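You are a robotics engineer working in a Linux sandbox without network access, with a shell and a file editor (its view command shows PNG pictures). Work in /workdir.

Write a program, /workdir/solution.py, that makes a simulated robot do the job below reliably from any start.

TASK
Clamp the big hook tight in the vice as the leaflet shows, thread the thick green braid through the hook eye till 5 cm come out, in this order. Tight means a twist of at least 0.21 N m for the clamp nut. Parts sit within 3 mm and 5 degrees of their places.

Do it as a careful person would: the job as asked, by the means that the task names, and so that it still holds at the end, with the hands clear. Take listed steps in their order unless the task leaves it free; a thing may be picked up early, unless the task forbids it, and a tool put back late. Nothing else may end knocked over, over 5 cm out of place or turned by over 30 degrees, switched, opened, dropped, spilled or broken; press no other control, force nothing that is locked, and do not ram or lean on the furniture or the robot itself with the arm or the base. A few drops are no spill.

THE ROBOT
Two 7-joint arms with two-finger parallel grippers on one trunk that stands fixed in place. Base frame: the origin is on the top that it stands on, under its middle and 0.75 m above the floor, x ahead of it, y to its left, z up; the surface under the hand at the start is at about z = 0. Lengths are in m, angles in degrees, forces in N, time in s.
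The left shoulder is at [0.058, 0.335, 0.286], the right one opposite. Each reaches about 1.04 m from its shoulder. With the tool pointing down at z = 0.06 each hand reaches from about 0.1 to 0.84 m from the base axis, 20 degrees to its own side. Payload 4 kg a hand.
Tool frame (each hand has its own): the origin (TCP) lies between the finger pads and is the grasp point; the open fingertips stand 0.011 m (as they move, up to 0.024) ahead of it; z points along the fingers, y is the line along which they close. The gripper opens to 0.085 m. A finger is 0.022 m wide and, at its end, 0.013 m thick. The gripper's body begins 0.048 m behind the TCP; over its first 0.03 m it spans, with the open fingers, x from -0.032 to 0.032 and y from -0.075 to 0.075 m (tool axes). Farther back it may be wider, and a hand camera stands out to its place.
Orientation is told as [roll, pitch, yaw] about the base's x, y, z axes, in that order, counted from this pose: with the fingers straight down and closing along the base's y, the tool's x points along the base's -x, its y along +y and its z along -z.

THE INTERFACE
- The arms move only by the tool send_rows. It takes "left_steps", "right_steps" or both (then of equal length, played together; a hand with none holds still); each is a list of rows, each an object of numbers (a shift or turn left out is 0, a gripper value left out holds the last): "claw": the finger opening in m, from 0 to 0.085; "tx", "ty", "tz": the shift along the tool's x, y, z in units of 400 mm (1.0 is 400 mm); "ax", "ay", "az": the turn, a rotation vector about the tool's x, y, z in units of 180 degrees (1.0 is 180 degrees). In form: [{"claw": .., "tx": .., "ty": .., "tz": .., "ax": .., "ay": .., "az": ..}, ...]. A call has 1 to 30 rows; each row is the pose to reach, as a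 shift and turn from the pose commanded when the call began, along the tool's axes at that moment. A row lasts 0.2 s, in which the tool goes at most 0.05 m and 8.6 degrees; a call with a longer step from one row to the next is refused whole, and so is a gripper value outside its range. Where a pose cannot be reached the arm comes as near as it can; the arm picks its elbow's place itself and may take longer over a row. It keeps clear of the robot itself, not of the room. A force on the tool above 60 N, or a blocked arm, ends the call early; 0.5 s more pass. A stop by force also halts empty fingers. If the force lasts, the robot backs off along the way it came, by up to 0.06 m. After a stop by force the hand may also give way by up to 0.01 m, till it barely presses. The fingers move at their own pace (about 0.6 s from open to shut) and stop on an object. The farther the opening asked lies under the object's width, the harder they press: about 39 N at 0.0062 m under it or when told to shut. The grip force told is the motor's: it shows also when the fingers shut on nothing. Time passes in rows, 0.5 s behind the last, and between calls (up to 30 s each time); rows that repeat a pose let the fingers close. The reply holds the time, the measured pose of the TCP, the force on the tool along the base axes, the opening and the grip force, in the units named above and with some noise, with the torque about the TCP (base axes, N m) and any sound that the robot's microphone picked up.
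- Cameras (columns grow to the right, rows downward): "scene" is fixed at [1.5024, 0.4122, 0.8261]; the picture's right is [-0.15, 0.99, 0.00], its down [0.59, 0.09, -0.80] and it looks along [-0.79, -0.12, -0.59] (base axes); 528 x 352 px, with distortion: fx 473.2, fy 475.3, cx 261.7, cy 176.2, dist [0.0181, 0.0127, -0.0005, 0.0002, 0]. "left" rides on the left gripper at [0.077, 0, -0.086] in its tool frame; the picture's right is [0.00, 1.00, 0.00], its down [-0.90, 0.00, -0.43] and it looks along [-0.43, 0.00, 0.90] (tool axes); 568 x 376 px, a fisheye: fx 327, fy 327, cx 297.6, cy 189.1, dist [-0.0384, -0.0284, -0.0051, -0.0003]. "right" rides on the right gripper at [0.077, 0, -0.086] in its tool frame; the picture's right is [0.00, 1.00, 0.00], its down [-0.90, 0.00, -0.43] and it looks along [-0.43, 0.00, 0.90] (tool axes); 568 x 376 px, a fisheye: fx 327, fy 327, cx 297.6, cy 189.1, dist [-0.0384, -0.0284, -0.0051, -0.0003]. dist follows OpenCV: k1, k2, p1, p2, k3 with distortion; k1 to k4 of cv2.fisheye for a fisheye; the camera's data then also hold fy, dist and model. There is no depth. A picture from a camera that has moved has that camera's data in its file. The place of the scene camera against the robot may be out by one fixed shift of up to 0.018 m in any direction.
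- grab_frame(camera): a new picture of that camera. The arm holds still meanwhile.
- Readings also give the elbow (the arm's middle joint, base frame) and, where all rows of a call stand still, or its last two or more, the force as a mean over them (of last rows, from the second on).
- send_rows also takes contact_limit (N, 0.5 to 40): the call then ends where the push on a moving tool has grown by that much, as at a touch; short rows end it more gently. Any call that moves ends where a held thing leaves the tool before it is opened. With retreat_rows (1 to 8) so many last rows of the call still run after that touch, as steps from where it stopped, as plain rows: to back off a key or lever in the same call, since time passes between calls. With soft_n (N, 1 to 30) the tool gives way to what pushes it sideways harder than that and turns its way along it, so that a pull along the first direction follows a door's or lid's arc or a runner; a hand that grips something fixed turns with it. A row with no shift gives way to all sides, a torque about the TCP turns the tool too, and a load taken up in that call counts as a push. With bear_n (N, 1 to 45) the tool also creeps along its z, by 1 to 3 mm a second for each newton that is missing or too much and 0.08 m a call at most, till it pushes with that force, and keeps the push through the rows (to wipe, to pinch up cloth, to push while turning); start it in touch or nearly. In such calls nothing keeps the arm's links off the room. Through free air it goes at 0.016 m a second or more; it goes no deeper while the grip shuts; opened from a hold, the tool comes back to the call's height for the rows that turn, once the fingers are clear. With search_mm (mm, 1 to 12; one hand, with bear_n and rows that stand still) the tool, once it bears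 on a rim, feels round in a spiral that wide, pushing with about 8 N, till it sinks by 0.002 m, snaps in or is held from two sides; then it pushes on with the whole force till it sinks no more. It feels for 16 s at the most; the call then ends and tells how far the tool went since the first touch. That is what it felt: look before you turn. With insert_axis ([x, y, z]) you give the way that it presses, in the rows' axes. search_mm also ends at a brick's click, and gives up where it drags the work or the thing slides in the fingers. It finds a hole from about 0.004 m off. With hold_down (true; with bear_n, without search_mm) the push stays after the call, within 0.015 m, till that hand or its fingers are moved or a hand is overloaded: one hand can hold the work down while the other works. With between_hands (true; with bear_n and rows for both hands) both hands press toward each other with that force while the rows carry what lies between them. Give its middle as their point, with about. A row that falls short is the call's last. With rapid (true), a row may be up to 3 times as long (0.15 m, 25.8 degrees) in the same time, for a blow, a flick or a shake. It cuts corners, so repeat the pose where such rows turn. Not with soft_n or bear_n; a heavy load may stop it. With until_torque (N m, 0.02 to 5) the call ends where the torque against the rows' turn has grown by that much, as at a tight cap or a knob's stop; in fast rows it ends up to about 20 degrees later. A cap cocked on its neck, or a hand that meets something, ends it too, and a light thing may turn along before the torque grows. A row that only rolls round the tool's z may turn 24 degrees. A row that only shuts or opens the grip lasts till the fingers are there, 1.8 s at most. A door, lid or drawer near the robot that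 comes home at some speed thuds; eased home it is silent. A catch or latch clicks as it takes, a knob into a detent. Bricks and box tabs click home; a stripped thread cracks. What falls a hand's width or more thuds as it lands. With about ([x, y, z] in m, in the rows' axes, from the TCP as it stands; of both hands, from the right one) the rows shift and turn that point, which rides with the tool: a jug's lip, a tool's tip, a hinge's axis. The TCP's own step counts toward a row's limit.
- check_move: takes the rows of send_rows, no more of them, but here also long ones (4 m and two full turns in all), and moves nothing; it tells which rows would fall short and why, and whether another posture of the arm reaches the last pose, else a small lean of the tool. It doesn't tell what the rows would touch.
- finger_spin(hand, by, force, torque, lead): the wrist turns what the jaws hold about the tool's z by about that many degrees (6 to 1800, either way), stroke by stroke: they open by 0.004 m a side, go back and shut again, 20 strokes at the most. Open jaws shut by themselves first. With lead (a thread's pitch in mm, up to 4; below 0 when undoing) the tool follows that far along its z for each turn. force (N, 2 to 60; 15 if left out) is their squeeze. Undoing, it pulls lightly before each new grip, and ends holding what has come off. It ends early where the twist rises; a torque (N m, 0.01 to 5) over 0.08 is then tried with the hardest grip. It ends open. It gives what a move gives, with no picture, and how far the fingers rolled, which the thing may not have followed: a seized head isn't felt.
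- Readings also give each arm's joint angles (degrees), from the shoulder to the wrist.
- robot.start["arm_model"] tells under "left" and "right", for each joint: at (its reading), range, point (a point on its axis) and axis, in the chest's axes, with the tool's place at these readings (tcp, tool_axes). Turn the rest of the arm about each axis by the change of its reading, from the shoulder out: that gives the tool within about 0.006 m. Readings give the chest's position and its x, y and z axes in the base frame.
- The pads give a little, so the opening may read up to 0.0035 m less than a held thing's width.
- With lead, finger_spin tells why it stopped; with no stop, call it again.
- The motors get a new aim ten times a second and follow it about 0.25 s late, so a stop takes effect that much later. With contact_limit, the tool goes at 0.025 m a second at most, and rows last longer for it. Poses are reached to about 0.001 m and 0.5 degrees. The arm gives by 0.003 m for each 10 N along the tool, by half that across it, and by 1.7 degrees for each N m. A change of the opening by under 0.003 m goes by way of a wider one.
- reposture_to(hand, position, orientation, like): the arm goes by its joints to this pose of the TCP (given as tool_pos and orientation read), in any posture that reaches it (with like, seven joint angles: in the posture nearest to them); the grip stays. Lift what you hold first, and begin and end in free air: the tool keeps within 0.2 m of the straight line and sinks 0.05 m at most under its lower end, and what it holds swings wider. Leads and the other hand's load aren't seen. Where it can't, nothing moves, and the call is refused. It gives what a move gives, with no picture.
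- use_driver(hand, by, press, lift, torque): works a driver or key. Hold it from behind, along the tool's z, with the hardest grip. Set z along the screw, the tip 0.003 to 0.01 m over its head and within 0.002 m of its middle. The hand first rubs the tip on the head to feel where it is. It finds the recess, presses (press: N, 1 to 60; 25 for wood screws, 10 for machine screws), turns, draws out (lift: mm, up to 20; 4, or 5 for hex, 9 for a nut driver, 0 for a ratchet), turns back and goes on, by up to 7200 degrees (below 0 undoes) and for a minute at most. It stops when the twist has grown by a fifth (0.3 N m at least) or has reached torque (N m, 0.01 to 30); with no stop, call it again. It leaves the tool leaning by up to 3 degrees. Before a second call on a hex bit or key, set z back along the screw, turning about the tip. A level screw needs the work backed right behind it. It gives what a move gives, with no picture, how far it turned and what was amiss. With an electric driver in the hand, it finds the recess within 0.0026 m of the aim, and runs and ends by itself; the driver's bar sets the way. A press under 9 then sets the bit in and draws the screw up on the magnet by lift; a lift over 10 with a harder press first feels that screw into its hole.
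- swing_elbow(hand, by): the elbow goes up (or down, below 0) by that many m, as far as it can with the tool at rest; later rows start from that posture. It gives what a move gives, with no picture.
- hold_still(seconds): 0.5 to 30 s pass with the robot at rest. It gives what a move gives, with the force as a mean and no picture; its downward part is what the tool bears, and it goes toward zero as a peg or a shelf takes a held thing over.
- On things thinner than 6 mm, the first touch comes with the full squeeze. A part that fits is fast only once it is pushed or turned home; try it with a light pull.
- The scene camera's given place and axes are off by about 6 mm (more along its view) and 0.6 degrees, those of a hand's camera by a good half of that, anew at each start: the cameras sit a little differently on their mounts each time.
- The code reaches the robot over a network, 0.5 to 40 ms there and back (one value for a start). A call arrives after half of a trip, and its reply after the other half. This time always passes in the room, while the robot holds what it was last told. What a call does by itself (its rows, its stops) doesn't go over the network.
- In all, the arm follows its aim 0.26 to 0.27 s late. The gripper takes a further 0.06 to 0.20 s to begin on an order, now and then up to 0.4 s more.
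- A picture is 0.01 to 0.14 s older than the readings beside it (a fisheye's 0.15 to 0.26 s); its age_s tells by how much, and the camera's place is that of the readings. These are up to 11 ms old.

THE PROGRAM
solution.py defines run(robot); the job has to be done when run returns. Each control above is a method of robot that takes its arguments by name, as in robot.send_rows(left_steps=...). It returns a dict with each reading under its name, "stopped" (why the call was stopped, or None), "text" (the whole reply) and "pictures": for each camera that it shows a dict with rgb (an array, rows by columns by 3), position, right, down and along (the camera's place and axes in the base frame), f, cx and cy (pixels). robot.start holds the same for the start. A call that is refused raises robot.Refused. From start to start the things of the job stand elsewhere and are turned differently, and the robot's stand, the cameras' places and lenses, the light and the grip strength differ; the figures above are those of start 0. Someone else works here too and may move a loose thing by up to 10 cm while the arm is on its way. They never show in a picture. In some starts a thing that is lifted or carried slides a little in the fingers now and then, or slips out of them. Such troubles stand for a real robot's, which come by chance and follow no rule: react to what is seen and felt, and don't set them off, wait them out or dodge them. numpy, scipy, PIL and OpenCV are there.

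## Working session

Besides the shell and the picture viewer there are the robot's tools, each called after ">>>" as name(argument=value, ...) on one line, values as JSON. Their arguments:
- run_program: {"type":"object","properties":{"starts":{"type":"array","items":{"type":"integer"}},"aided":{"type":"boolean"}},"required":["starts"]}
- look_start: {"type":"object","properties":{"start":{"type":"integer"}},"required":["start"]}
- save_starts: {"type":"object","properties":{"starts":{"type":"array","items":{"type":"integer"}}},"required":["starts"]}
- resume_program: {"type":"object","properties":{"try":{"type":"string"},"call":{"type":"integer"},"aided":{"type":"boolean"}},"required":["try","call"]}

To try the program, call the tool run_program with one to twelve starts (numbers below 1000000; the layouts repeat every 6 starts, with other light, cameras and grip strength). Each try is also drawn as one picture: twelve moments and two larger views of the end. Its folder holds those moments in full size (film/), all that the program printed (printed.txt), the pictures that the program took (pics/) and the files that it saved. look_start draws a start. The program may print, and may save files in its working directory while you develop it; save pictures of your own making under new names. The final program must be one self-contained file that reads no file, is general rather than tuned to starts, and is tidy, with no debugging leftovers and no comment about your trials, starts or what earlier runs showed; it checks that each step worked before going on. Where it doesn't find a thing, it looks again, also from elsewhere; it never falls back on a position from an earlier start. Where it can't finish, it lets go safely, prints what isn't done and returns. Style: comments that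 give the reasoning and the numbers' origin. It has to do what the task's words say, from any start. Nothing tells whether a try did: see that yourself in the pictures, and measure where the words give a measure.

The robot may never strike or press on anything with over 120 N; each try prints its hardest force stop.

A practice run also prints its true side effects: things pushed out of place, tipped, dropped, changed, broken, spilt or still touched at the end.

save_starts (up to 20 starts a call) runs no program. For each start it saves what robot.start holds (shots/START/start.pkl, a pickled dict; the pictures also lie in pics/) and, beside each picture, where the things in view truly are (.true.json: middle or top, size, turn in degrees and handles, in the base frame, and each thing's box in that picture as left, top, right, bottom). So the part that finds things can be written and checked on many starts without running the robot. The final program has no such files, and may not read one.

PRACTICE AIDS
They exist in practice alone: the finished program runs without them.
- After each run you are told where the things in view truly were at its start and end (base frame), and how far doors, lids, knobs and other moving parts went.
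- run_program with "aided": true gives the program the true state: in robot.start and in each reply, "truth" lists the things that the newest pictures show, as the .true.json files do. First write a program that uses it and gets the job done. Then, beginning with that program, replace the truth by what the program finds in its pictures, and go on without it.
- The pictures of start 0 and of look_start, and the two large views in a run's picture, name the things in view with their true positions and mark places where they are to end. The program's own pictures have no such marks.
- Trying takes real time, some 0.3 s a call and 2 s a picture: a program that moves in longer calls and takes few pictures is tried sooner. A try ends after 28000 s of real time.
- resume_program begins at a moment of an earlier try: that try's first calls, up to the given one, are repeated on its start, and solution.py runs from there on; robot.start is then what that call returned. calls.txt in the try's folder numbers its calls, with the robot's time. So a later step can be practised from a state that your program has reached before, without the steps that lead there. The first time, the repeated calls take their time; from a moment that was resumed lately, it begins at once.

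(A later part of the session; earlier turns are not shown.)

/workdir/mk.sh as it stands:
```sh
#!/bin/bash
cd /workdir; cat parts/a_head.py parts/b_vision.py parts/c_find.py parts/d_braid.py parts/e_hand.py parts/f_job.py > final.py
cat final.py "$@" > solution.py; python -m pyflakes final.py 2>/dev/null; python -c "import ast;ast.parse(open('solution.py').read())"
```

```bash
cd /workdir && cat parts/e_hand.py parts/d_braid.py
```

```text
# ---------------------------------------------------------------- the hands

WIDE = 0.085
CLEAR = 0.17        # at this TCP height fingers and load pass 30 mm over the nut on the vice


def straight(start, goal, step, extra_turns):
    """Poses a row apart from start to goal, with so many more full turns about the tool's z."""
    change = start.rot.T @ goal.rot
    swing_axis, swing = np.cross(Z, change[:, 2]), angle_between(Z, change[:, 2])
    roll = bearing((turn(swing_axis, -swing) @ change)[:, 0]) + 360 * extra_turns
    count = int(max(np.linalg.norm(goal.pos - start.pos) / step, np.hypot(swing, roll) / 8)) + 1
    return [Pose(start.pos + part * (goal.pos - start.pos),
                 start.rot @ turn(swing_axis, part * swing) @ turn(Z, part * roll))
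            for part in np.arange(1, count + 1) / count]


def hand_gap(tool, opening, points):
    """The least distance from these points to boxes round the gripper."""
    half = opening / 2 / MM
    boxes = np.array([[[-11, -13 - half, -18], [11, 13 + half, 24]],        # fingers
                      [[-16, -31 - half, -35], [16, 31 + half, -18]],       # their links
                      [[-32, -78, -320], [32, 78, -35]],                    # body
                      [[-57, -48, -174], [100, 48, -85]]]) * MM             # camera
    local = tool.inverse()(points)[:, None]
    return np.linalg.norm(local - np.clip(local, boxes[:, 0], boxes[:, 1]), axis=2).min()


class Hand:
    """One arm with its gripper and its camera."""

    def __init__(self, robot, side, readings):
        """readings is shared by both hands and always holds the newest reply."""
        self.robot, self.side, self.readings = robot, side, readings
        self.model = robot.start["arm_model"][side]
        self.chest = Pose(readings["chest position"], np.transpose(readings["chest axes"]))
        self.shoulder = self.chest(self.model["point"][1])
        picture = robot.start["pictures"][side]
        self.mount, self.gains = self.pose.inverse() @ told_camera(picture), grey_balance(picture["rgb"])

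    def reading(self, name):
        return np.array(self.readings[f"{self.side}_{name}"])

    @property
    def pose(self):
        rot = Rotation.from_euler("xyz", self.reading("orientation"), degrees=True).as_matrix()
        return Pose(self.reading("tool_pos"), rot @ FINGERS_DOWN)

    def call(self, control, **arguments):
        """Use one of the robot's controls; returns why it stopped early, if it did."""
        try:
            self.readings.update(getattr(self.robot, control)(**arguments))
        except self.robot.Refused as refusal:
            raise Trouble(refusal) from refusal
        stopped = self.readings["stopped"]
        if stopped and "left the tool" in stopped:
            raise Slipped(stopped)
        return stopped

    def rows(self, rows, **options):
        return self.call("send_rows", **{self.side + "_steps": rows}, **options)

    def grip(self, opening):
        self.rows([{"claw": float(opening)}])

    def nip(self):
        """Close lightly on the braid; tells whether it is between the fingers.

        Fully shut, they crush and kink it.  1.7 mm is the least opening that does not count as
        shut, and they land up to 1 mm off it; so they try until they feel the 2 mm braid or pass it.
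        """
        for _ in range(30):
            self.grip(6.5 * MM)
            self.grip(1.7 * MM)
            self.call("hold_still", seconds=0.6)
            if self.reading("grasp_force") > 1.2:       # empty fingers read up to 0.4 N
                return True
            if self.reading("width") < 0.9 * MM:
                break
        return False

    def holds(self, part):
        # The pads give, so the opening may read up to 3.5 mm short.
        return -3.5 * MM < self.reading("width") - part.width < 2.5 * MM and self.reading("grasp_force") > 5

    def look(self):
        self.call("hold_still", seconds=0.6)        # the arm and the picture each lag by 0.26 s
        picture = self.robot.grab_frame(camera=self.side)["pictures"][self.side]
        return View(picture, self.pose, self.mount, self.gains)

    def look_twice(self, goal, aside, opening=None):
        """A picture from so far beside the goal, and one from the goal."""
        self.travel(goal @ Pose(aside * Y), opening=opening)
        first = self.look()
        self.move(goal)
        return first, self.look()

    def looking_at(self, point, rot, distance, upward=0.0):
        """The tool's pose that shows a point so many degrees above the picture's middle."""
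        return holding(self.mount(turn(X, upward) @ Z * distance), point, rot)

    def reaches(self, tool):
        """The wrist lies 0.31 m behind the TCP and gets 0.735 m from the shoulder."""
        return np.linalg.norm(tool(-0.31 * Z) - self.shoulder) < 0.725

    def joints_after(self, joints, path):
        """Where the joints stand after a path, by the arm's model."""
        for goal in path:
            for _ in range(3):
                link, axes, points = self.chest, [], []
                for axis, point, angle in zip(self.model["axis"], self.model["point"], joints - self.model["at"]):
                    axes.append(link.rot @ axis)
                    points.append(link(point))
                    link = link @ holding(np.array(point), np.array(point), turn(axis, angle))
                tool = link @ Pose(self.model["tcp"], np.transpose(self.model["tool_axes"]))
                miss = np.r_[goal.pos - tool.pos, Rotation.from_matrix(goal.rot @ tool.rot.T).as_rotvec()]
                slopes = np.hstack([np.cross(axes, tool.pos - np.array(points)), axes]).T
                joints = joints + np.degrees(slopes.T @ np.linalg.solve(slopes @ slopes.T + 1e-4 * np.eye(6), miss))
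        return joints

    def plan(self, goals, step):
        """Straight legs through the goals, each rolling the way that the wrist has room for."""
        path, joints = [self.pose], self.reading("joint angles")
        for goal in goals:
            options = []
            for extra_turns in (0, -1, 1):
                leg = straight(path[-1], goal, step, extra_turns)
                after = self.joints_after(joints, leg)
                options.append((abs(after[6]), extra_turns, leg, after))
                if abs(after[6]) < 168:             # the last joint ends at 175
                    break
            _, _, leg, joints = min(options)
            path += leg
        return path

    def move(self, *goals, opening=None, step=0.035, touch=None):
        """Go through the goals.  With touch (N), stop at a contact and tell whether there was one."""
        path = self.plan(goals, step)
        # Rows count from the call's first pose; 20 of them turn by less than half a turn.
        for first in range(0, len(path) - 1, 20):
            rows = []
            for pose in path[first + 1:first + 21]:
                change = path[first].inverse() @ pose
                numbers = np.r_[change.pos / 0.4, Rotation.from_matrix(change.rot).as_rotvec() / np.pi]
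                rows.append(dict(zip(("tx", "ty", "tz", "ax", "ay", "az"), numbers.tolist())))
                if opening is not None:
                    rows[-1]["claw"] = float(opening)
            stopped = self.rows(rows, **({"contact_limit": touch} if touch else {}))
            if stopped and touch:
                return True
            if stopped:
                raise Trouble(stopped)
            # At the end of its reach the arm falls short without a stop; 25 mm are the least room planned.
            if np.linalg.norm(self.pose.pos - pose.pos) > 0.025:
                raise Trouble(f"the {self.side} hand falls short")
        return False

    def take_posture(self, goal, joints):
        """Go to the goal by the joints, and end in the posture nearest to these angles."""
        angles = Rotation.from_matrix(goal.rot @ FINGERS_DOWN).as_euler("xyz", degrees=True)
        try:
            self.call("reposture_to", hand=self.side, position=goal.pos.tolist(), orientation=angles.tolist(),
                      like=list(joints))
        except Trouble:         # refused, so the posture that the arm has must serve
            self.move(goal)

    def travel(self, goal, opening=None, step=0.035):
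        """Up, over and down."""
        here = self.pose
        self.move(here.shifted(max(CLEAR - here.pos[2], 0) * Z), goal.shifted(max(CLEAR - goal.pos[2], 0) * Z),
                  goal, opening=opening, step=step)

    def settle(self, goal):
        """Take out what is left of a move's error.

        The joints' play would overshoot a full step, and now and then adds 2 mm to a small one.
        """
        for allowed in (0.4, 0.4, 0.6, 0.9, 1.3, 2, 3, 4):
            here = self.pose
            if np.linalg.norm(goal.pos - here.pos) < allowed * MM:
                return
            self.move(Pose(here.pos + 0.7 * (goal.pos - here.pos), goal.rot))
        raise Trouble(f"the {self.side} hand does not get to its place")

    def rise(self, by, opening=None):
        self.move(self.pose.shifted(by * Z), opening=opening, step=0.02)


# ---------------------------------------------------------------- the braid

GLINT = 8       # pixels; a glint leaves a gap this long in the green


def braid_strength(view):
    """How much greener each pixel is than its surroundings; 0 where it is not braid.

    Close up the braid stands out by about 0.3 on wood, table and vice alike, and from 0.3 m
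    by 0.1.  The median over 21 pixels removes green things that are wider than it ever looks.
    """
    r, g, b = np.moveaxis(np.log(view.smooth + 8), -1, 0)
    green = np.clip((g - (r + b) / 2) * 160 + 100, 92, 255)      # red counts as no less green than grey
    strength = (green - cv2.medianBlur(np.rint(green).astype(np.uint8), 21)) / 160
    # Brass is green by this measure too, but redder; so is the vice's wall, but bluer.
    strength[(g - r < -0.12) | (g - b < -0.2)] = 0
    count, labels = cv2.connectedComponents((strength > 0.045).astype(np.uint8))
    # Wood in glare turns yellow, but never greener than red, as most of the braid is.
    sure = np.bincount(labels[(strength > 0.08) & (g - r > -0.01)], minlength=count) >= 20
    nearby = cv2.dilate(strength, np.ones((7, 7), np.uint8))
    return strength * sure[labels] * (strength > 0.3 * nearby)


def braid_ends(view):
    """Each end of green line in a picture, as pixels along its middle from the tip inward.

    At an end, the green pixels nearby all lie to one side.  Where the braid only passes out
    of sight it seems to end as well; a second picture tells the two apart.
    """
    strength = braid_strength(view)
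    cells = np.argwhere(strength > 0)[:, ::-1].astype(float)
    if len(cells) < 12:
        return []
    weights, tree = strength[strength > 0], KDTree(cells)
    neighbours = tree.sparse_distance_matrix(tree, GLINT, output_type="coo_matrix").tocsr()
    lopsided = np.array([np.linalg.norm(cells[near].mean(axis=0) - cell)
                         for cell, near in zip(cells, tree.query_ball_point(cells, 14))])
    lines = []
    while lopsided.max() > 5:
        start = np.argmax(lopsided)
        way = dijkstra(neighbours, indices=start, limit=204)
        lopsided[way < 14] = 0
        line, reached = [], 4
        for low in range(4, 200, 2):
            band = np.nonzero((way >= low) & (way < low + 4))[0]
            # Where another stretch of braid crosses, the line keeps straight on; it is 10 pixels wide at the most.
            aside = np.zeros(len(band))
            if len(line) >= 4:
                ahead = line[-1] + (low - reached) * unit(line[-1] - line[-8:][0])
                aside = np.linalg.norm(cells[band] - ahead, axis=1)
            if np.any(aside < 7):
                line.append(np.average(cells[band], axis=0, weights=weights[band] * np.exp(-(aside / 4) ** 2)))
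                reached = low
            elif low - reached > GLINT:
                break
        if len(line) < 6:
            continue
        # The tip is where the green has faded to half, along the line's last stretch.
        onward = line[0] + np.arange(0, 12, 0.25)[:, None] * unit(line[0] - line[4])
        fade = view.sample(strength, onward)
        tip = onward[np.nonzero(fade >= 0.5 * fade[0])[0][-1]]
        if view.sees(tip):
            lines.append(np.vstack([tip, line]))
    return lines


def meeting(view_a, pixels_a, view_b, pixels_b):
    """Where the rays of two pictures pass nearest to each other, and the gap between them."""
    a, b = view_a.rays(pixels_a), view_b.rays(pixels_b)
    base, across = view_b.camera.pos - view_a.camera.pos, np.cross(a, b)
    reach_a, reach_b = (np.sum(np.cross(base, ray) * across, -1, keepdims=True)
                        / np.maximum(np.sum(across ** 2, -1, keepdims=True), 1e-9) for ray in (b, a))
    on_a, on_b = view_a.camera.pos + reach_a * a, view_b.camera.pos + reach_b * b
    return (on_a + on_b) / 2, np.linalg.norm(on_a - on_b, axis=-1)


def along(line, distances):
    """The points of a line at these distances from its beginning."""
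    travelled = np.r_[0, np.cumsum(np.linalg.norm(np.diff(line, axis=0), axis=1))]
    return np.stack([np.interp(distances, travelled, column) for column in line.T], axis=-1)


def length(line):
    return float(np.linalg.norm(np.diff(line, axis=0), axis=1).sum())


def ends_in_space(first, second):
    """The ends of the braid that both pictures show, as lines in the base frame, tip first.

    From the tip on, each pixel of the first line is paired with the pixel of the second whose
    ray meets its own nearest to the point before.  Lines that are not the same soon part.
    """
    ends, others = [], [along(line, np.arange(0, length(line), 0.5)) for line in braid_ends(second)]
    for line in braid_ends(first):
        for other in others:
            tip, gap = meeting(first, line[0], second, other[0])
            if gap > 2.5 * MM or np.linalg.norm(first.project(tip) - line[0]) > 5:
                continue
            end = [tip]
            for pixel in along(line, np.arange(2, length(line), 2)):
                points, gaps = meeting(first, pixel, second, other)
                steps = np.linalg.norm(points - end[-1], axis=1)
                best = np.argmin(gaps + 0.15 * steps)
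                if gaps[best] > 1.5 * MM or steps[best] > 8 * MM:
                    break
                end.append(points[best])
            if len(end) >= 7:
                ends.append(savgol_filter(end, 7, 1, axis=0))
    return ends


def line_through(views, eye):
    """The braid from the eye outward (toward -y), in the eye's frame; empty if the eye is.

    It is followed through the places that are green in all three pictures: two may agree by
    chance.  The first picture shows the eye edge-on, the others show what is inside it.
    """
    charts = [braid_strength(view) for view in views]

    def green(points):
        values = [view.sample(chart, view.project(eye(points))) for view, chart in zip(views, charts)]
        return np.maximum(np.array(values) - 0.05, 0)       # less than that is the blur beside it

    if not green(grid([-3 * MM, -MM, -5 * MM], [3 * MM, MM, 0], 0.5 * MM))[1:].all(axis=0).any():
        return np.zeros((0, 3))
    line, steps = [np.zeros(3)], grid([-8 * MM] * 3, [8 * MM] * 3, MM)
    for distance in np.arange(4 * MM, 0.1, 2 * MM):
        near = line[-1] + steps
        onward = (np.abs(np.linalg.norm(near, axis=1) - distance) < MM) & (near[:, 1] < -2 * MM)
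        weights = green(near).min(axis=0) * onward
        if weights.any():
            line.append(np.average(near, axis=0, weights=weights))
    return np.array(line)
```

```bash
cd /workdir && sed -n 285,352p parts/f_job.py; cat parts/a_head.py; ls dev runs | head -150
```

```text
            for _ in range(3):
                free = hand.reading("contact_force")
                hand.move(goal, step=0.003, touch=4)
                if hand.pose.pos[2] < goal.pos[2] + 8 * MM:
                    return True
                # A chamfer pushes the part the way it has to go: follow, by the arm's give and more.
                aside = 0.6 * MM * unit((hand.reading("contact_force") - free) * [1, 1, 0])
                goal = goal.shifted(aside)
                hand.move(hand.pose.shifted(aside + 2 * MM * Z))
            hand.move(high, step=0.01)
        return False

    def inspect(self, part):
        """The part's pose on the vice, or None if it is not there."""
        for views in self.bench.look_round(self.bench.vice([0.02, -0.01, 0.085]), 0.2):
            self.bench.follow_vice(views)
            pose, share = part.fit_seated(views, self.bench.vice @ part.seat)
            if share > 0.4:
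                return pose
        return None

    def mount(self, part):
        """Bring a part to its seat, however often it has to be taken up; returns its pose there."""
        pose, attempt = None, 0
        for _ in range(2 * TRIES):
            try:
                held = self.pick(part, pose or self.search(part), attempt)
                pose, attempt = None, 1 if held else attempt + 1
                if not held:
                    continue
                awkward = (self.hand.pose @ held).slant > ASLANT or abs(held(part.grip)[0]) > 0.012
                if awkward or not self.put(part, held):
                    self.set_down(part, held)
                    continue
            except Slipped:
                print(f"The {part.name} slipped out of the fingers.")
            self.bench.let_go()
            pose = self.inspect(part)
            if pose:
                off = (self.bench.vice @ part.seat).inverse() @ pose
                # The task allows 3 mm and 5 degrees.
                if np.linalg.norm(off.pos) < 2.7 * MM and max(abs(off.yaw), off.slant) < 4:
                    self.bench.seated.append(part)
                    return pose
            elif part is DISC and not self.inspect(HOOK):       # in falling, it has knocked the loose hook off
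                self.bench.seated.remove(HOOK)
                self.mount(HOOK)
        raise Trouble(f"the {part.name} is not in its place")

    def resists(self):
        """Turn the nut on in small steps with the hardest grip; tells whether it bears the full twist."""
        self.hand.grip(0)
        for _ in range(20):
            self.hand.rows([{"az": 1.5 / 180}])
            if self.hand.holds(NUT) and self.hand.reading("wrist_torque")[2] > TORQUE:
                return True
        return False

    def tighten(self):
        """Put the nut on and spin it down; it is tight when it lies on the disc and resists."""
        hand, nut = self.hand, self.mount(NUT)
        for _ in range(3):
            vice = self.bench.vice
            # The fingertips stay 5 mm above the nut's foot, and so above the disc.
            grasp = holding(NUT.reach * Z, vice((nut.pos[2] + 5 * MM) * Z), vice.rot @ facing(-45))
            hand.travel(grasp.shifted(0.025 * Z), opening=NUT.opening)
            if not self.bench.lower_onto(grasp, NUT.opening, spare=3 * MM):
                raise Trouble("the fingers do not get round the nut")
"""Clamp the big hook in the tying vice, then thread the green braid through its eye.

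The left hand lays the hook round the vice's boss, puts disc and nut on the stud, spins the
nut tight and pushes the braid's tip through the eye; the right hand pulls the braid on.
Every place comes from the hand cameras.  Lengths are in m, angles in degrees.
"""
import cv2
import numpy as np
from scipy.optimize import least_squares
from scipy.signal import savgol_filter
from scipy.sparse.csgraph import dijkstra
from scipy.spatial import KDTree
from scipy.spatial.transform import Rotation

X, Y, Z = np.eye(3)
MM = 0.001


class Trouble(Exception):
    """A step that cannot be finished."""


class Slipped(Trouble):
    """The held thing has left the fingers."""


# ---------------------------------------------------------------- geometry

def unit(vector):
    return vector / np.maximum(np.linalg.norm(vector, axis=-1, keepdims=True), 1e-12)


def turn(axis, degrees):
    return Rotation.from_rotvec(unit(np.asarray(axis, float)) * np.radians(degrees)).as_matrix()


def bearing(vector):
    return float(np.degrees(np.arctan2(vector[1], vector[0])))


def angle_between(a, b):
    return float(np.degrees(np.arccos(np.clip(unit(a) @ unit(b), -1, 1))))


def grid(low, high, step=5 * MM):
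    """Points that fill a box."""
    lines = [np.linspace(a, b, int((b - a) / step) + 2) for a, b in zip(low, high)]
    return np.stack(np.meshgrid(*lines), axis=-1).reshape(-1, 3)


class Pose:
    """A frame: its origin and its axes (the columns of rot)."""

    def __init__(self, pos, rot=None):
        self.pos = np.array(pos, float)
        self.rot = np.eye(3) if rot is None else np.array(rot, float)

    def __call__(self, points):
        """Points of this frame, told in the outer frame."""
        return np.asarray(points) @ self.rot.T + self.pos

    def __matmul__(self, other):
        return Pose(self(other.pos), self.rot @ other.rot)

    def inverse(self):
        return Pose(-self.rot.T @ self.pos, self.rot.T)

    def shifted(self, by):
        return Pose(self.pos + by, self.rot)

    def nudged(self, step):
        """Shifted by step[:3] and turned by the rotation vector step[3:6], in its own axes."""
        return self @ Pose(step[:3], Rotation.from_rotvec(step[3:6]).as_matrix())

    @property
    def yaw(self):
        return bearing(self.rot[:, 0])

    @property
    def slant(self):
        return angle_between(self.rot[:, 2], Z)


def holding(point, at, rot):
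    """The pose with axes rot whose own point `point` lies at the place `at`."""
    return Pose(at - rot @ point, rot)


FINGERS_DOWN = np.diag([-1.0, 1.0, -1.0])       # the tool's axes at orientation [0, 0, 0]


def facing(heading, lean=0.0):
    """Tool axes, fingers down, with the camera on the side `heading` of the hand.

    A positive lean swings the fingertips toward the camera's side.
    """
    return turn(Z, heading - 180) @ turn(Y, lean) @ FINGERS_DOWN


dev:
base.py
cal0.pkl
cals.pkl
chk.py
clear.py
drop.py
e1.py
e10.py
e2.py
e3.py
e4.py
e5.py
e6.py
e7.py
e8.py
e9.py
end.py
end2.py
geo.py
hooks.py
lib0.py
mont.py
obs.pkl
off.py
res.py
t1.py
t10.py
t11.py
t12.py
t13.py
t14.py
t15.py
t16.py
t17.py
t18.py
t19.py
t2.py
t20.py
t21.py
t22.py
t23.py
t24.py
t25.py
t3.py
t30.py
t31.py
t32.py
t33.py
t34.py
t35.py
t36.py
t37.py
t38.py
t39.py
t4.py
t40.py
t41.py
t42.py
t43.py
t44.py
t45.py
t46.py
t47.py
t48.py
t49.py
t5.py
t50.py
t51.py
t52.py
t53.py
t54.py
t55.py
t56.py
t57.py
t58.py
t59.py
t6.py
t60.py
t61.py
t62.py
t63.py
t64.py
t65.py
t66.py
t67.py
t7.py
t8.py
t9.py
x1.py
x10.py
x11.py
x2.py
x3.py
x4.py
x5.py
x6.py
x7.py
x8.py
x9.py

runs:
002_start0
003_start0
004_start0
005_start0
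006_start0
007_start0
008_start0
008_start1
008_start2
008_start3
008_start4
008_start5
009_start0
009_start6
010_start0
011_start1
012_start1
013_start12
013_start13
013_start14
013_start15
013_start16
013_start17
013_start18
013_start19
014_start20
014_start21
014_start22
014_start23
015_start24
015_start25
015_start26
015_start27
015_start28
015_start29
016_start25
016_start26
017_start25
018_start26
018_start27
019_start25
019_start27
020_start0
020_start12
020_start13
020_start2
020_start24
020_start29
```

```bash
cd /workdir && cat dev/hooks.py dev/res.py dev/base.py dev/x11.py dev/end.py dev/end2.py dev/off.py
```

```text
# ======== development hooks (not part of the final program)
import pickle, traceback, sys, time
np.set_printoptions(precision=2, suppress=True, linewidth=220)
LOG = open('log.txt', 'w'); STATE = {'n': 0, 'truth': {}, 'bench': None, 'thr': None, 'calls': 0}
CLASSES = (Bench, Clamping, Threading)
def log(*a): print(*a, file=LOG); LOG.flush()
def caller():
    f = sys._getframe(2); names = []
    while f:
        if isinstance(f.f_locals.get('self'), CLASSES) and f.f_code.co_name != 'w': names.append(f.f_code.co_name)
        f = f.f_back
    names = [n for n in names if n not in ('look_round', 'hover', 'lower_onto', '<listcomp>')]
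    return names[0] if names else '?'
def vf(p):
    j = STATE['bench']
    return (j.vice.inverse()(p) if j and j.vice else np.array(p)) * 1e3
_call = Hand.call
def wcall(self, control, **k):
    try: return _call(self, control, **k)
    finally:
        r = self.readings; STATE['calls'] += 1; s = r['stopped']
        if sys._getframe(1).f_code.co_name == 'nip': STATE.setdefault('nip', []).append('%.1f/%.1f' % (self.reading('width') * 1e3, self.reading('grasp_force')))
        elif sys._getframe(3).f_code.co_name == 'nip': pass
        elif control != 'hold_still' or caller() in ('tighten',):
            extra = [l for l in r['text'].split('\n') if any(w in l for w in ('sound', 'heard', 'thud', 'crack', 'click', 'out of reach', 'short'))]
            log('  #%d' % STATE['calls'], caller(), self.side[0], control[:6], r['clock'], vf(self.pose.pos), self.reading('orientation'), 'F', self.reading('contact_force'), 'T', self.reading('wrist_torque'), 'w', self.reading('width'), self.reading('grasp_force'), 'q', self.reading('joint angles').round().astype(int).tolist(), (s or '').replace('stopped in ', '')[:75], ' '.join(extra)[:80])
Hand.call = wcall
_nip = Hand.nip
def wnip(self):
    STATE['nip'] = []; r = _nip(self); log('STEP nip', self.side, r, *STATE['nip']); return r
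Hand.nip = wnip
def wlook(self):
    self.call("hold_still", seconds=0.6)
    rep = self.robot.grab_frame(camera=self.side); pic = dict(rep["pictures"][self.side]); STATE['calls'] += 1
    v = View(pic, self.pose, self.mount, self.gains); STATE['n'] += 1; v.name = '%02d%s_%s' % (STATE['n'], self.side[0], caller())
    pic.update(p=v.tool.pos, R=v.tool.rot, truth=rep.get('truth'), mount=(self.mount.pos, self.mount.rot), width=self.reading('width'))
    j = STATE['bench']; t = STATE['thr']; eye = t and t.eye; pic['vice'] = j.vice and (j.vice.pos, j.vice.rot); pic['eye'] = eye and (eye.pos, eye.rot)
    pickle.dump(pic, open(v.name + '.pkl', 'wb')); v.truth = {t['name']: t for t in rep.get('truth') or []}; STATE['truth'] = v.truth
    b = v.truth.get('thick green braid')
    log(' pic', v.name, '#%d' % STATE['calls'], *([eye.inverse()(np.array(b['corners'][:-1])).__mul__(1e3).round().astype(int).tolist()] if b and eye and 'corners' in b else []))
    return v
Hand.look = wlook
def true_pose(part):
    t = STATE['truth'].get(part.name)
    if not t: return None
    return holding(np.array([0.0323, -0.0005, 0]) if part is HOOK else part.height / 2 * Z, np.array(t['centre']), turn(Z, t['yaw'])), t['tilt']
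for cls in (Round, Hook):
    for name in ('fit_lying', 'fit_held', 'fit_seated'):
        def wrap(f, name):
            def w(self, views, guess):
                p, sh = f(self, views, guess); t = true_pose(self); d = guess.inverse() @ p
                log(' FIT', name, self.name, 'share %.2f' % sh, 'at', vf(p.pos), 'moved', d.pos * 1e3, 'tilt %.1f' % angle_between(p.rot[:, 2], Z), 'yaw %.1f' % p.yaw, *(('err', (p.pos - t[0].pos) * 1e3, 'true tilt', t[1]) if t else ()))
                return p, sh
            return w
        setattr(cls, name, wrap(getattr(cls, name), name))
_fm = find_mount
def find_mount(views, told):
    m, n = _fm(views, told); log(' MOUNT', n, told.inverse()(m.pos) * 1e3); return m, n
def brief(r):
    if isinstance(r, Pose): return 'Pose%s yaw %.1f' % (r.pos * 1e3, r.yaw)
    if isinstance(r, np.ndarray) and r.ndim == 2:
        t = STATE['thr']; q = t.eye.inverse()(r) if t and t.eye and np.linalg.norm(r[0]) > 0.2 else r
        return 'line %s .. %s len %.1f' % (q[0] * 1e3, q[-1] * 1e3, length(r) * 1e3)
    if isinstance(r, (tuple, list)): return len(r)
    return str(r)[:60]
for cls in CLASSES:
    for name in [n for n in vars(cls) if n not in ('survey', 'look_round', 'way_in', 'grasp', 'hover', 'obstacles', 'grip_at', 'note_rests') and callable(getattr(cls, n))]:
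        def wrap(f, name):
            def w(self, *a, **k):
                if isinstance(self, Bench): STATE['bench'] = self
                if isinstance(self, Threading): STATE['thr'] = self
                try: r = f(self, *a, **k)
                except Exception as e: log('STEP', name, 'RAISED', repr(e)[:150]); raise
                if name != '__init__': log('STEP', name, getattr(a[0], 'name', '') if a else '', '->', brief(r), '#%d' % STATE['calls'])
                if name in ('get_bearings', 'mount'): save_state()
                return r
            return w
        setattr(cls, name, wrap(getattr(cls, name), name))
def save_state():
    j = STATE['bench']
    pickle.dump({'mounts': [(h.mount.pos, h.mount.rot) for h in (j.left, j.right)], 'vice': j.vice and (j.vice.pos, j.vice.rot), 'model': {h.side: h.model for h in (j.left, j.right)}, 'obstacles': j.leaflet is not None and j.obstacles}, open('state.pkl', 'wb'))
_run = run
def run(robot):
    try: _run(robot)
    except Exception: traceback.print_exc(limit=-3); traceback.print_exc(file=LOG)
    save_state()

def resumed(robot):
    """A bench for a resumed try that saved no state: nominal vice, told mounts."""
    s = pickle.load(open('/workdir/runs/048_start128/state.pkl', 'rb'))
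    robot.start.setdefault('arm_model', s['model'])
    pics = {}
    for k in ('left', 'right'): pics[k] = robot.grab_frame(camera=k)['pictures'][k]
    robot.start['pictures'] = pics
    b = Bench(robot); b.vice = Pose([0.470, 0.152, 0], turn(Z, 45)); b.leaflet = b.vice(grid([-0.3, 0, 0], [0.07, 0, 0.3], 0.01) @ turn(X, -35).T + 0.07 * Y)
    for h in (b.left, b.right): h.gains = grey_balance(cv2.imread('/workdir/runs/056_start745610/pics/000_%s.png' % h.side)[:, :, ::-1])
    b.seated = [HOOK, DISC, NUT]; STATE['bench'] = b
    return b
def show(hand, what):
    v = hand.look(); t = v.truth.get('thick green braid')
    print(what, 'w %.1f' % (hand.reading('width') * 1e3), 'g', hand.reading('grasp_force'), 'F', hand.reading('contact_force'), t and (hand.pose.inverse()(np.array(t.get('corners', [t['centre']]))[:5]) * 1e3).round().astype(int).tolist())
    return v

import glob, os
def load_bench(robot):
    """Bench with the calibration of an earlier run on this start."""
    tag = os.path.basename(os.getcwd()).split('_', 1)[1].split('_')[0]
    for f in sorted(glob.glob('/workdir/runs/*_%s/state.pkl' % tag), reverse=True):
        if f[14:17] >= '015' and 'MOUNT' in open(f.replace('state.pkl', 'log.txt')).read() and (s := pickle.load(open(f, 'rb')))['obstacles'] is not None: break
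    else: raise SystemError('no state for ' + os.getcwd())
    log('state from', f)
    robot.start.setdefault('arm_model', s['model'])
    if 'left' not in (robot.start.get('pictures') or {}) or 'right' not in robot.start['pictures']:
        robot.start['pictures'] = {k: dict(right=X, down=Y, along=Z, position=Z, rgb=np.full((9, 9, 3), 100)) for k in ('left', 'right')}
    b = Bench(robot); b.left.mount, b.right.mount = (Pose(*m) for m in s['mounts']); b.vice = Pose(*s['vice']); b.leaflet = b.vice(grid([-0.3, 0, 0], [0.07, 0, 0.3], 0.01) @ turn(X, -35).T + 0.07 * Y)
    return b
def _run(robot):
    b = resumed(robot); R = b.right
    show(R, 'held'); R.grip(PINCH); show(R, 'open')
    R.move(R.pose.shifted(b.vice.rot @ [-0.005, -0.03, 0.005]), step=0.02); show(R, 'away')
    R.grip(0.04); show(R, 'wider'); R.grip(WIDE); show(R, 'wide')
    R.move(R.pose.shifted(b.vice.rot @ [-0.005, -0.02, 0.02]), step=0.02); show(R, 'away2')
exec(open('/workdir/dev/off.py').read())
import json
run=sys.argv[1]; ims=[]
for d in sorted(glob.glob(f'/workdir/runs/{run}_start*')):
    fs=sorted(glob.glob(d+'/pics/*_left.json'),key=lambda f:int(os.path.basename(f).split('_')[0]))[-3:]
    vs=[]
    for f in fs:
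        p=json.load(open(f)); p['rgb']=cv2.imread(f[:-4]+'png')[:,:,::-1]
        v=View(p,told_camera(p),Pose([0,0,0]),GAINS(os.path.basename(d),'left')); v.name=os.path.basename(d)[9:]; vs.append(v)
    eye=Pose([0.538,0.192,0.078],turn(Z,45))
    # the scale: rings at 5 cm from the eye, in the plane that the braid hangs in
    a=np.radians(np.arange(0,100,6)); arc=eye(0.05*np.c_[0*a,-np.cos(a),-np.sin(a)])
    v=vs[0]; box=eye(np.array([[0,0.03,0.02],[0,-0.09,0.02],[0,-0.09,-0.08],[0,0.03,-0.08]]))
    ims.append(marks(v,np.vstack([arc,box]),pad=12,size=400))
sheet(ims,4)
exec(open('/workdir/dev/off.py').read())
import json
run=sys.argv[1]; ims=[]
for d in sorted(glob.glob(f'/workdir/runs/{run}_start*')):
    f=sorted(glob.glob(d+'/pics/*_left.json'),key=lambda f:int(os.path.basename(f).split('_')[0]))[-1]
    p=json.load(open(f)); p['rgb']=cv2.imread(f[:-4]+'png')[:,:,::-1]
    v=View(p,told_camera(p),Pose([0,0,0]),GAINS(os.path.basename(d),'left')); v.name=os.path.basename(d)[9:]
    c=v.project(np.array([0.538,0.192,0.078])).astype(int)
    im=v.rgb[max(c[1]-36,0):c[1]+44,c[0]-50:c[0]+40,::-1].astype(np.float32); im=np.clip(im*230/np.percentile(im,99.5),0,255).astype(np.uint8)
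    im=cv2.resize(im,None,fx=3,fy=3,interpolation=cv2.INTER_CUBIC); cv2.putText(im,v.name,(2,12),0,0.45,(0,255,255),1); ims.append(im)
sheet(ims,6)
import sys,pickle,time,glob,os
exec(''.join(open(f'/workdir/parts/{n}.py').read() for n in('a_head','b_vision','c_find','d_braid','e_hand','f_job')))
np.set_printoptions(precision=2,suppress=True,linewidth=200)
import functools
@functools.cache
def GAINS(run,side):
    f=f'/workdir/runs/{run}/pics/000_{side}.png'
    return grey_balance(cv2.imread(f)[:,:,::-1]) if os.path.exists(f) else np.ones(3,np.float32)
def V(run,n,mount=None):
    f=glob.glob(f'/workdir/runs/{run}/{n}*.pkl')[0]; p=pickle.load(open(f,'rb')); tool=Pose(p['p'],p['R'])
    mount=mount or (Pose(*p['mount']) if 'mount' in p else tool.inverse()@told_camera(p)); v=View(p,tool,mount,GAINS(run,'left' if os.path.basename(f).split('_')[0][-1]=='l' else 'right')); v.mount=mount; v.truth=p['truth']; v.name=run[4:]+' '+os.path.basename(f)[:-4]
    v.vice=p.get('vice') and Pose(*p['vice']); v.eye=p.get('eye') and Pose(*p['eye']); return v
def VS(run,key): return [V(run,os.path.basename(f)[:-4]) for f in sorted(glob.glob(f'/workdir/runs/{run}/*{key}*.pkl'),key=lambda f:int(os.path.basename(f).split('_')[0][:-1]))]
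def TR(v,name):
    for t in v.truth or []:
        if t['name']==name: return t
def overlay(v,shape,pose,sc=3,pad=25,size=None):
    P,N,C=shape(pose.inverse()(v.camera.pos)); return marks(v,pose(P),sc,pad,size)
def marks(v,P,sc=3,pad=25,size=None):
    px=v.project(P); px=px[v.sees(px)]
    if not len(px): return np.zeros((10,10,3),np.uint8)
    a=np.maximum(px.min(0)-pad,0).astype(int); b=(px.max(0)+pad).astype(int)
    im=v.rgb[a[1]:b[1],a[0]:b[0],::-1]
    if size: sc=size/max(im.shape[:2])
    im=cv2.resize(np.ascontiguousarray(im),None,fx=sc,fy=sc,interpolation=cv2.INTER_CUBIC)
    for q in (px-a+0.5)*sc-0.5: cv2.circle(im,tuple(np.rint(q).astype(int).tolist()),1,(255,0,255),-1)
    cv2.putText(im,getattr(v,'name',''),(2,12),0,0.45,(0,255,255),1)
    return im
def plain(v,sc=1):
    im=cv2.resize(v.rgb[:,:,::-1].copy(),None,fx=sc,fy=sc,interpolation=cv2.INTER_AREA); cv2.putText(im,v.name,(2,12),0,0.45,(0,255,255),1); return im
def draw(v,lines=None):
    im=plain(v); im[braid_strength(v)>0]=(0,255,255)
    for l in (braid_ends(v) if lines is None else lines):
        cv2.polylines(im,[np.rint(l).astype(np.int32)],False,(0,0,255),1); cv2.circle(im,tuple(np.rint(l[0]).astype(int).tolist()),5,(255,0,255),1)
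    return im
def sheet(ims,cols,out='/workdir/v/a.png'):
    h=max(i.shape[0] for i in ims); w=max(i.shape[1] for i in ims)
    ims=[cv2.copyMakeBorder(i,0,h-i.shape[0],0,w-i.shape[1],0) for i in ims]
    while len(ims)%cols: ims.append(np.zeros_like(ims[0]))
    cv2.imwrite(out,np.vstack([np.hstack(ims[i:i+cols]) for i in range(0,len(ims),cols)]))
```

```bash
cd /workdir && ./mk.sh && md5sum solution.py && python dev/end.py 056 && cp v/a.png v/e1.png && python dev/end2.py 056 && cp v/a.png v/e2.png; ls runs | tail -30
```

```text
854001965fb558e058eccb0b44c549bf  solution.py
054_start147
054_start148
054_start149
054_start150
054_start151
055_start152
055_start153
055_start154
055_start155
055_start156
055_start157
055_start158
055_start159
055_start160
055_start161
055_start162
055_start163
056_start17354
056_start204167
056_start331902
056_start4021
056_start470015
056_start563384
056_start58203
056_start688891
056_start745610
056_start852207
056_start987654
056_start99118
057_start745610
```

View /workdir/v/e1.png

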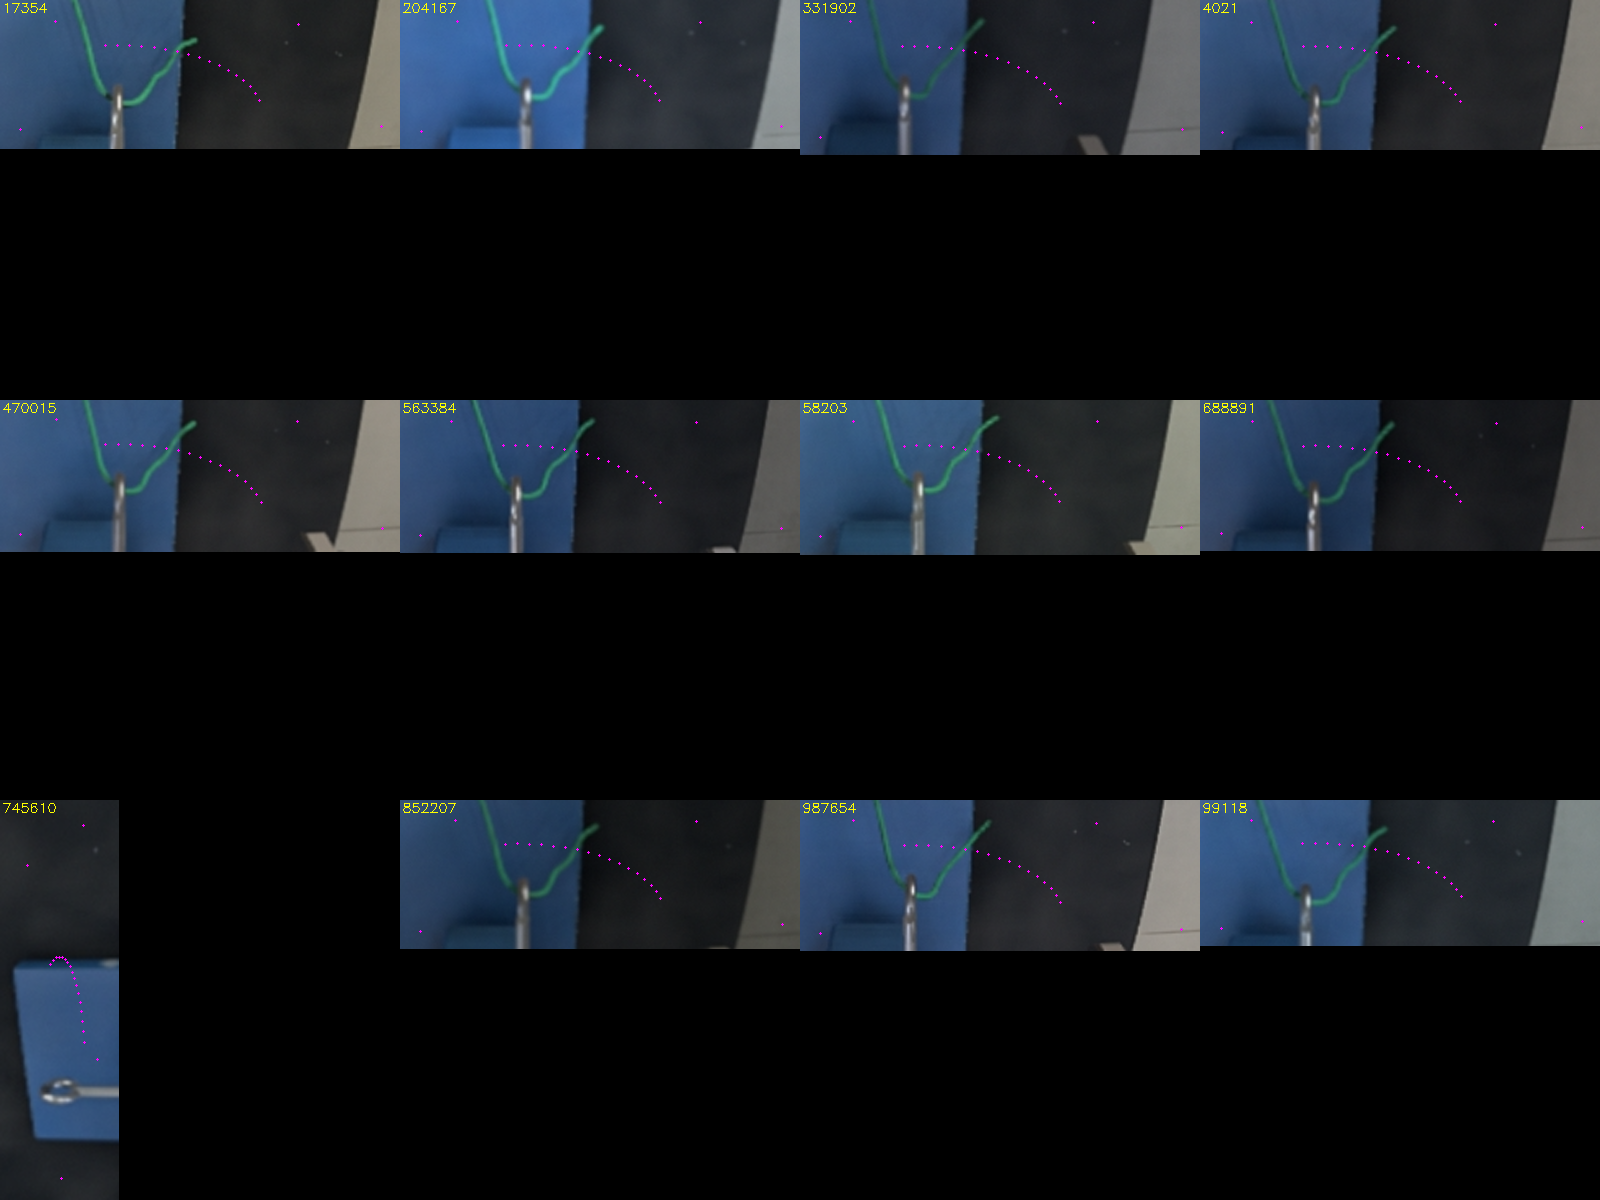

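View /workdir/v/e2.png

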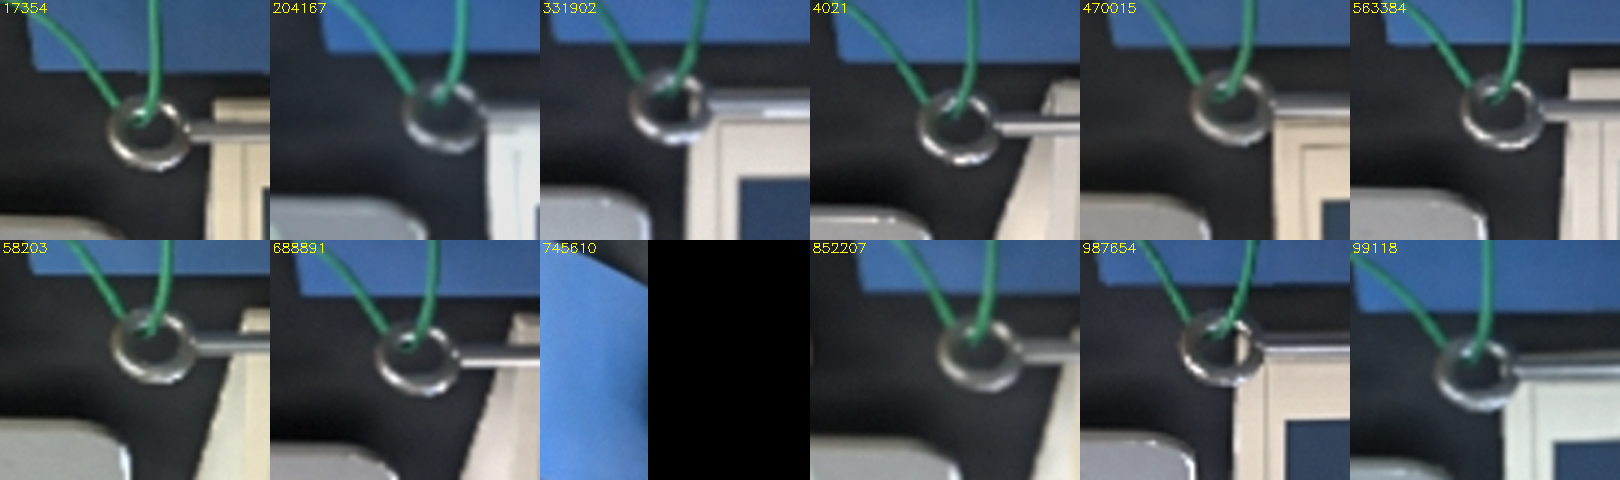

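```bash
cd /workdir && ls runs/056_start745610 runs/056_start745610/film; ls runs/056_start745610/pics | tail -40 | tr '\n' ' '; echo; grep -n "" runs/056_start745610/calls.txt | sed -n '240,310p' | cut -c1-160
```

```text
runs/056_start745610:
calls.txt
film
film.png
pics
printed.txt
solution.py

runs/056_start745610/film:
00_0s.png
01_22s.png
02_46s.png
03_77s.png
04_111s.png
05_133s.png
06_166s.png
07_194s.png
08_243s.png
09_454s.png
10_531s.png
11_639s.png
278_right.json 278_right.png 284_left.json 284_left.png 314_left.json 314_left.png 317_left.json 317_left.png 320_left.json 320_left.png 323_left.json 323_left.png 326_left.json 326_left.png 329_left.json 329_left.png 333_left.json 333_left.png 336_left.json 336_left.png 340_left.json 340_left.png 343_left.json 343_left.png 346_left.json 346_left.png 349_left.json 349_left.png 352_left.json 352_left.png 355_left.json 355_left.png 359_left.json 359_left.png 362_left.json 362_left.png 365_left.json 365_left.png 368_left.json 368_left.png 
240:240 515.2 s hold_still
241:241 515.3 s grab_frame
242:242 516.4 s hold_still
243:243 516.5 s grab_frame
244:244 517.9 s send_rows
245:245 520.6 s send_rows
246:246 521.8 s send_rows
247:247 523.8 s send_rows
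248:248 524.9 s hold_still
249:249 524.9 s grab_frame
250:250 530.0 s send_rows
251:251 531.4 s send_rows
252:252 532.2 s send_rows
253:253 532.9 s send_rows
254:254 533.7 s send_rows
255:255 535.5 s send_rows
256:256 536.4 s send_rows
257:257 537.7 s send_rows
258:258 538.8 s hold_still
259:259 539.6 s send_rows
260:260 541.3 s send_rows
261:261 542.4 s hold_still
262:262 543.4 s send_rows
263:263 544.9 s send_rows
264:264 546.0 s hold_still
265:265 546.9 s send_rows
266:266 548.1 s send_rows
267:267 551.7 s send_rows
268:268 553.3 s send_rows
269:269 554.5 s send_rows
270:270 555.6 s send_rows
271:271 556.8 s send_rows
272:272 557.8 s send_rows
273:273 562.5 s send_rows
274:274 564.3 s send_rows
275:275 568.3 s send_rows
276:276 569.5 s hold_still
277:277 569.5 s grab_frame
278:278 571.9 s send_rows
279:279 573.0 s hold_still
280:280 573.1 s grab_frame
281:281 576.1 s send_rows
282:282 577.2 s hold_still
283:283 577.2 s grab_frame
284:284 582.2 s send_rows
285:285 583.3 s hold_still
286:286 583.3 s grab_frame
287:287 585.8 s send_rows
288:288 586.9 s hold_still
289:289 586.9 s grab_frame
290:290 589.1 s send_rows
291:291 590.3 s hold_still
292:292 590.3 s grab_frame
293:293 594.5 s send_rows
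294:294 595.6 s hold_still
295:295 595.6 s grab_frame
296:296 597.5 s send_rows
297:297 598.6 s hold_still
298:298 598.6 s grab_frame
299:299 604.3 s send_rows
300:300 605.8 s send_rows
301:301 606.9 s hold_still
302:302 607.0 s grab_frame
303:303 608.1 s send_rows
304:304 609.2 s hold_still
305:305 609.2 s grab_frame
306:306 611.6 s send_rows
307:307 612.7 s hold_still
308:308 612.8 s grab_frame
309:309 613.8 s send_rows
310:310 614.9 s hold_still
```

```bash
cd /workdir && ls runs/044_start341 | tr '\n' ' '; echo; grep -n "nip\|STEP" runs/044_start341/log.txt | tail -50 | cut -c1-200
```

```text
01l_locate_vice.pkl 02l_locate_vice.pkl 03l_calibrate.pkl 04l_calibrate.pkl 05l_calibrate.pkl 06l_calibrate.pkl 07l_calibrate.pkl 08l_calibrate.pkl 09l_calibrate.pkl 100l_pick.pkl 101l_survey.pkl 102l_survey.pkl 103l_survey.pkl 104l_survey.pkl 105l_pick.pkl 106l_pick.pkl 107l_survey.pkl 108l_survey.pkl 109l_survey.pkl 10r_calibrate.pkl 110l_survey.pkl 111l_pick.pkl 112l_pick.pkl 113l_survey.pkl 114l_survey.pkl 115l_survey.pkl 116l_survey.pkl 117l_pick.pkl 118l_pick.pkl 119l_survey.pkl 11r_calibrate.pkl 120l_survey.pkl 121l_survey.pkl 122l_survey.pkl 123l_pick.pkl 124l_pick.pkl 125l_survey.pkl 126l_survey.pkl 127l_survey.pkl 128l_survey.pkl 129l_pick.pkl 12r_calibrate.pkl 130l_pick.pkl 131l_survey.pkl 132l_survey.pkl 133l_survey.pkl 134l_survey.pkl 135l_pick.pkl 136l_pick.pkl 137l_survey.pkl 138l_survey.pkl 139l_survey.pkl 13r_calibrate.pkl 140l_survey.pkl 141l_pick.pkl 142l_pick.pkl 143l_survey.pkl 144l_survey.pkl 145l_survey.pkl 146l_survey.pkl 147l_pick.pkl 148l_pick.pkl 14r_calibrate.pkl 15r_calibrate.pkl 16r_calibrate.pkl 17l_survey.pkl 18l_survey.pkl 19l_pick.pkl 20l_pick.pkl 21l_put.pkl 22l_inspect.pkl 23l_inspect.pkl 24l_inspect.pkl 25l_survey.pkl 26l_survey.pkl 27l_pick.pkl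 28l_pick.pkl 29l_put.pkl 30l_inspect.pkl 31l_inspect.pkl 32l_inspect.pkl 33l_survey.pkl 34l_survey.pkl 35l_pick.pkl 36l_pick.pkl 37l_put.pkl 38l_inspect.pkl 39l_inspect.pkl 40l_inspect.pkl 41l_inspect.pkl 42l_inspect.pkl 43l_inspect.pkl 44l_find_eye.pkl 45l_find_eye.pkl 46l_find_eye.pkl 47l_survey.pkl 48l_survey.pkl 49l_survey.pkl 50l_survey.pkl 51l_pick.pkl 52l_pick.pkl 53l_measure_stub.pkl 54r_measure_stub.pkl 55l_measure_stub.pkl 56r_measure_stub.pkl 57l_survey.pkl 58l_survey.pkl 59l_survey.pkl 60l_survey.pkl 61l_pick.pkl 62l_pick.pkl 63l_measure_stub.pkl 64r_measure_stub.pkl 65l_feed.pkl 66l_end_through_eye.pkl 67l_end_through_eye.pkl 68l_end_through_eye.pkl 69l_end_through_eye.pkl 70l_end_through_eye.pkl 71l_end_through_eye.pkl 72l_end_through_eye.pkl 73l_end_through_eye.pkl 74l_end_through_eye.pkl 75l_survey.pkl 76l_survey.pkl 77l_survey.pkl 78l_survey.pkl 79l_pick.pkl 80l_pick.pkl 81l_survey.pkl 82l_survey.pkl 83l_survey.pkl 84l_survey.pkl 85l_pick.pkl 86l_pick.pkl 87l_survey.pkl 88l_survey.pkl 89l_survey.pkl 90l_survey.pkl 91l_survey.pkl 92l_survey.pkl 93l_pick.pkl 94l_pick.pkl 95l_survey.pkl 96l_survey.pkl 97l_survey.pkl 98l_survey.pkl 99l_pick.pkl calls.txt film film.png log.txt pics printed.txt solution.py state.pkl 
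380:STEP lower_onto  -> False #388
382:STEP pick  -> None #389
383:STEP bring_end  -> None #389
393:STEP search  -> line [ 47.85 -31.57 -76.16] .. [ 39.86   6.88 -84.25] len 40.9 #402
403:STEP lower_onto  -> False #413
405:STEP pick  -> None #414
406:STEP bring_end  -> None #414
420:STEP search  -> line [ 48.22 -31.36 -74.18] .. [6.86 1.68 1.92] len 129.7 #433
430:STEP lower_onto  -> False #444
432:STEP pick  -> None #445
433:STEP bring_end  -> None #445
443:STEP search  -> line [ 49.96 -30.71 -72.96] .. [ 5.51  3.17 -1.82] len 129.4 #458
453:STEP lower_onto  -> False #469
455:STEP pick  -> None #470
456:STEP bring_end  -> None #470
466:STEP search  -> line [ 46.9  -31.75 -78.17] .. [ 3.49  3.26 -4.05] len 132.1 #483
476:STEP lower_onto  -> False #494
478:STEP pick  -> None #495
479:STEP bring_end  -> None #495
489:STEP search  -> line [ 51.28 -30.11 -71.65] .. [8.54 3.54 0.81] len 128.6 #508
499:STEP lower_onto  -> False #519
501:STEP pick  -> None #520
502:STEP bring_end  -> None #520
512:STEP search  -> line [ 51.23 -30.07 -71.88] .. [ 4.15  2.36 -2.14] len 128.1 #533
522:STEP lower_onto  -> False #544
524:STEP pick  -> None #545
525:STEP bring_end  -> None #545
535:STEP search  -> line [ 47.9  -31.22 -76.63] .. [ 41.25   7.71 -81.51] len 41.1 #558
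545:STEP lower_onto  -> False #569
547:STEP pick  -> None #570
548:STEP bring_end  -> None #570
558:STEP search  -> line [ 49.89 -30.3  -73.61] .. [ 5.59  2.55 -0.09] len 130.1 #583
568:STEP lower_onto  -> False #594
570:STEP pick  -> None #595
571:STEP bring_end  -> None #595
581:STEP search  -> line [ 48.76 -31.12 -74.63] .. [ 3.82  3.24 -3.67] len 128.5 #608
591:STEP lower_onto  -> False #619
593:STEP pick  -> None #620
594:STEP bring_end  -> None #620
604:STEP search  -> line [ 50.94 -30.43 -72.12] .. [ 5.16  3.55 -3.04] len 127.9 #633
614:STEP lower_onto  -> False #644
616:STEP pick  -> None #645
617:STEP bring_end  -> None #645
627:STEP search  -> line [ 47.84 -31.21 -76.73] .. [ 39.37   7.48 -84.66] len 41.5 #658
637:STEP lower_onto  -> False #669
639:STEP pick  -> None #670
640:STEP bring_end  -> None #670
641:STEP thread RAISED Trouble('the braid does not stay in the eye')
642:STEP rest_right  -> None #670
644:STEP clear_hands  -> None #671
```

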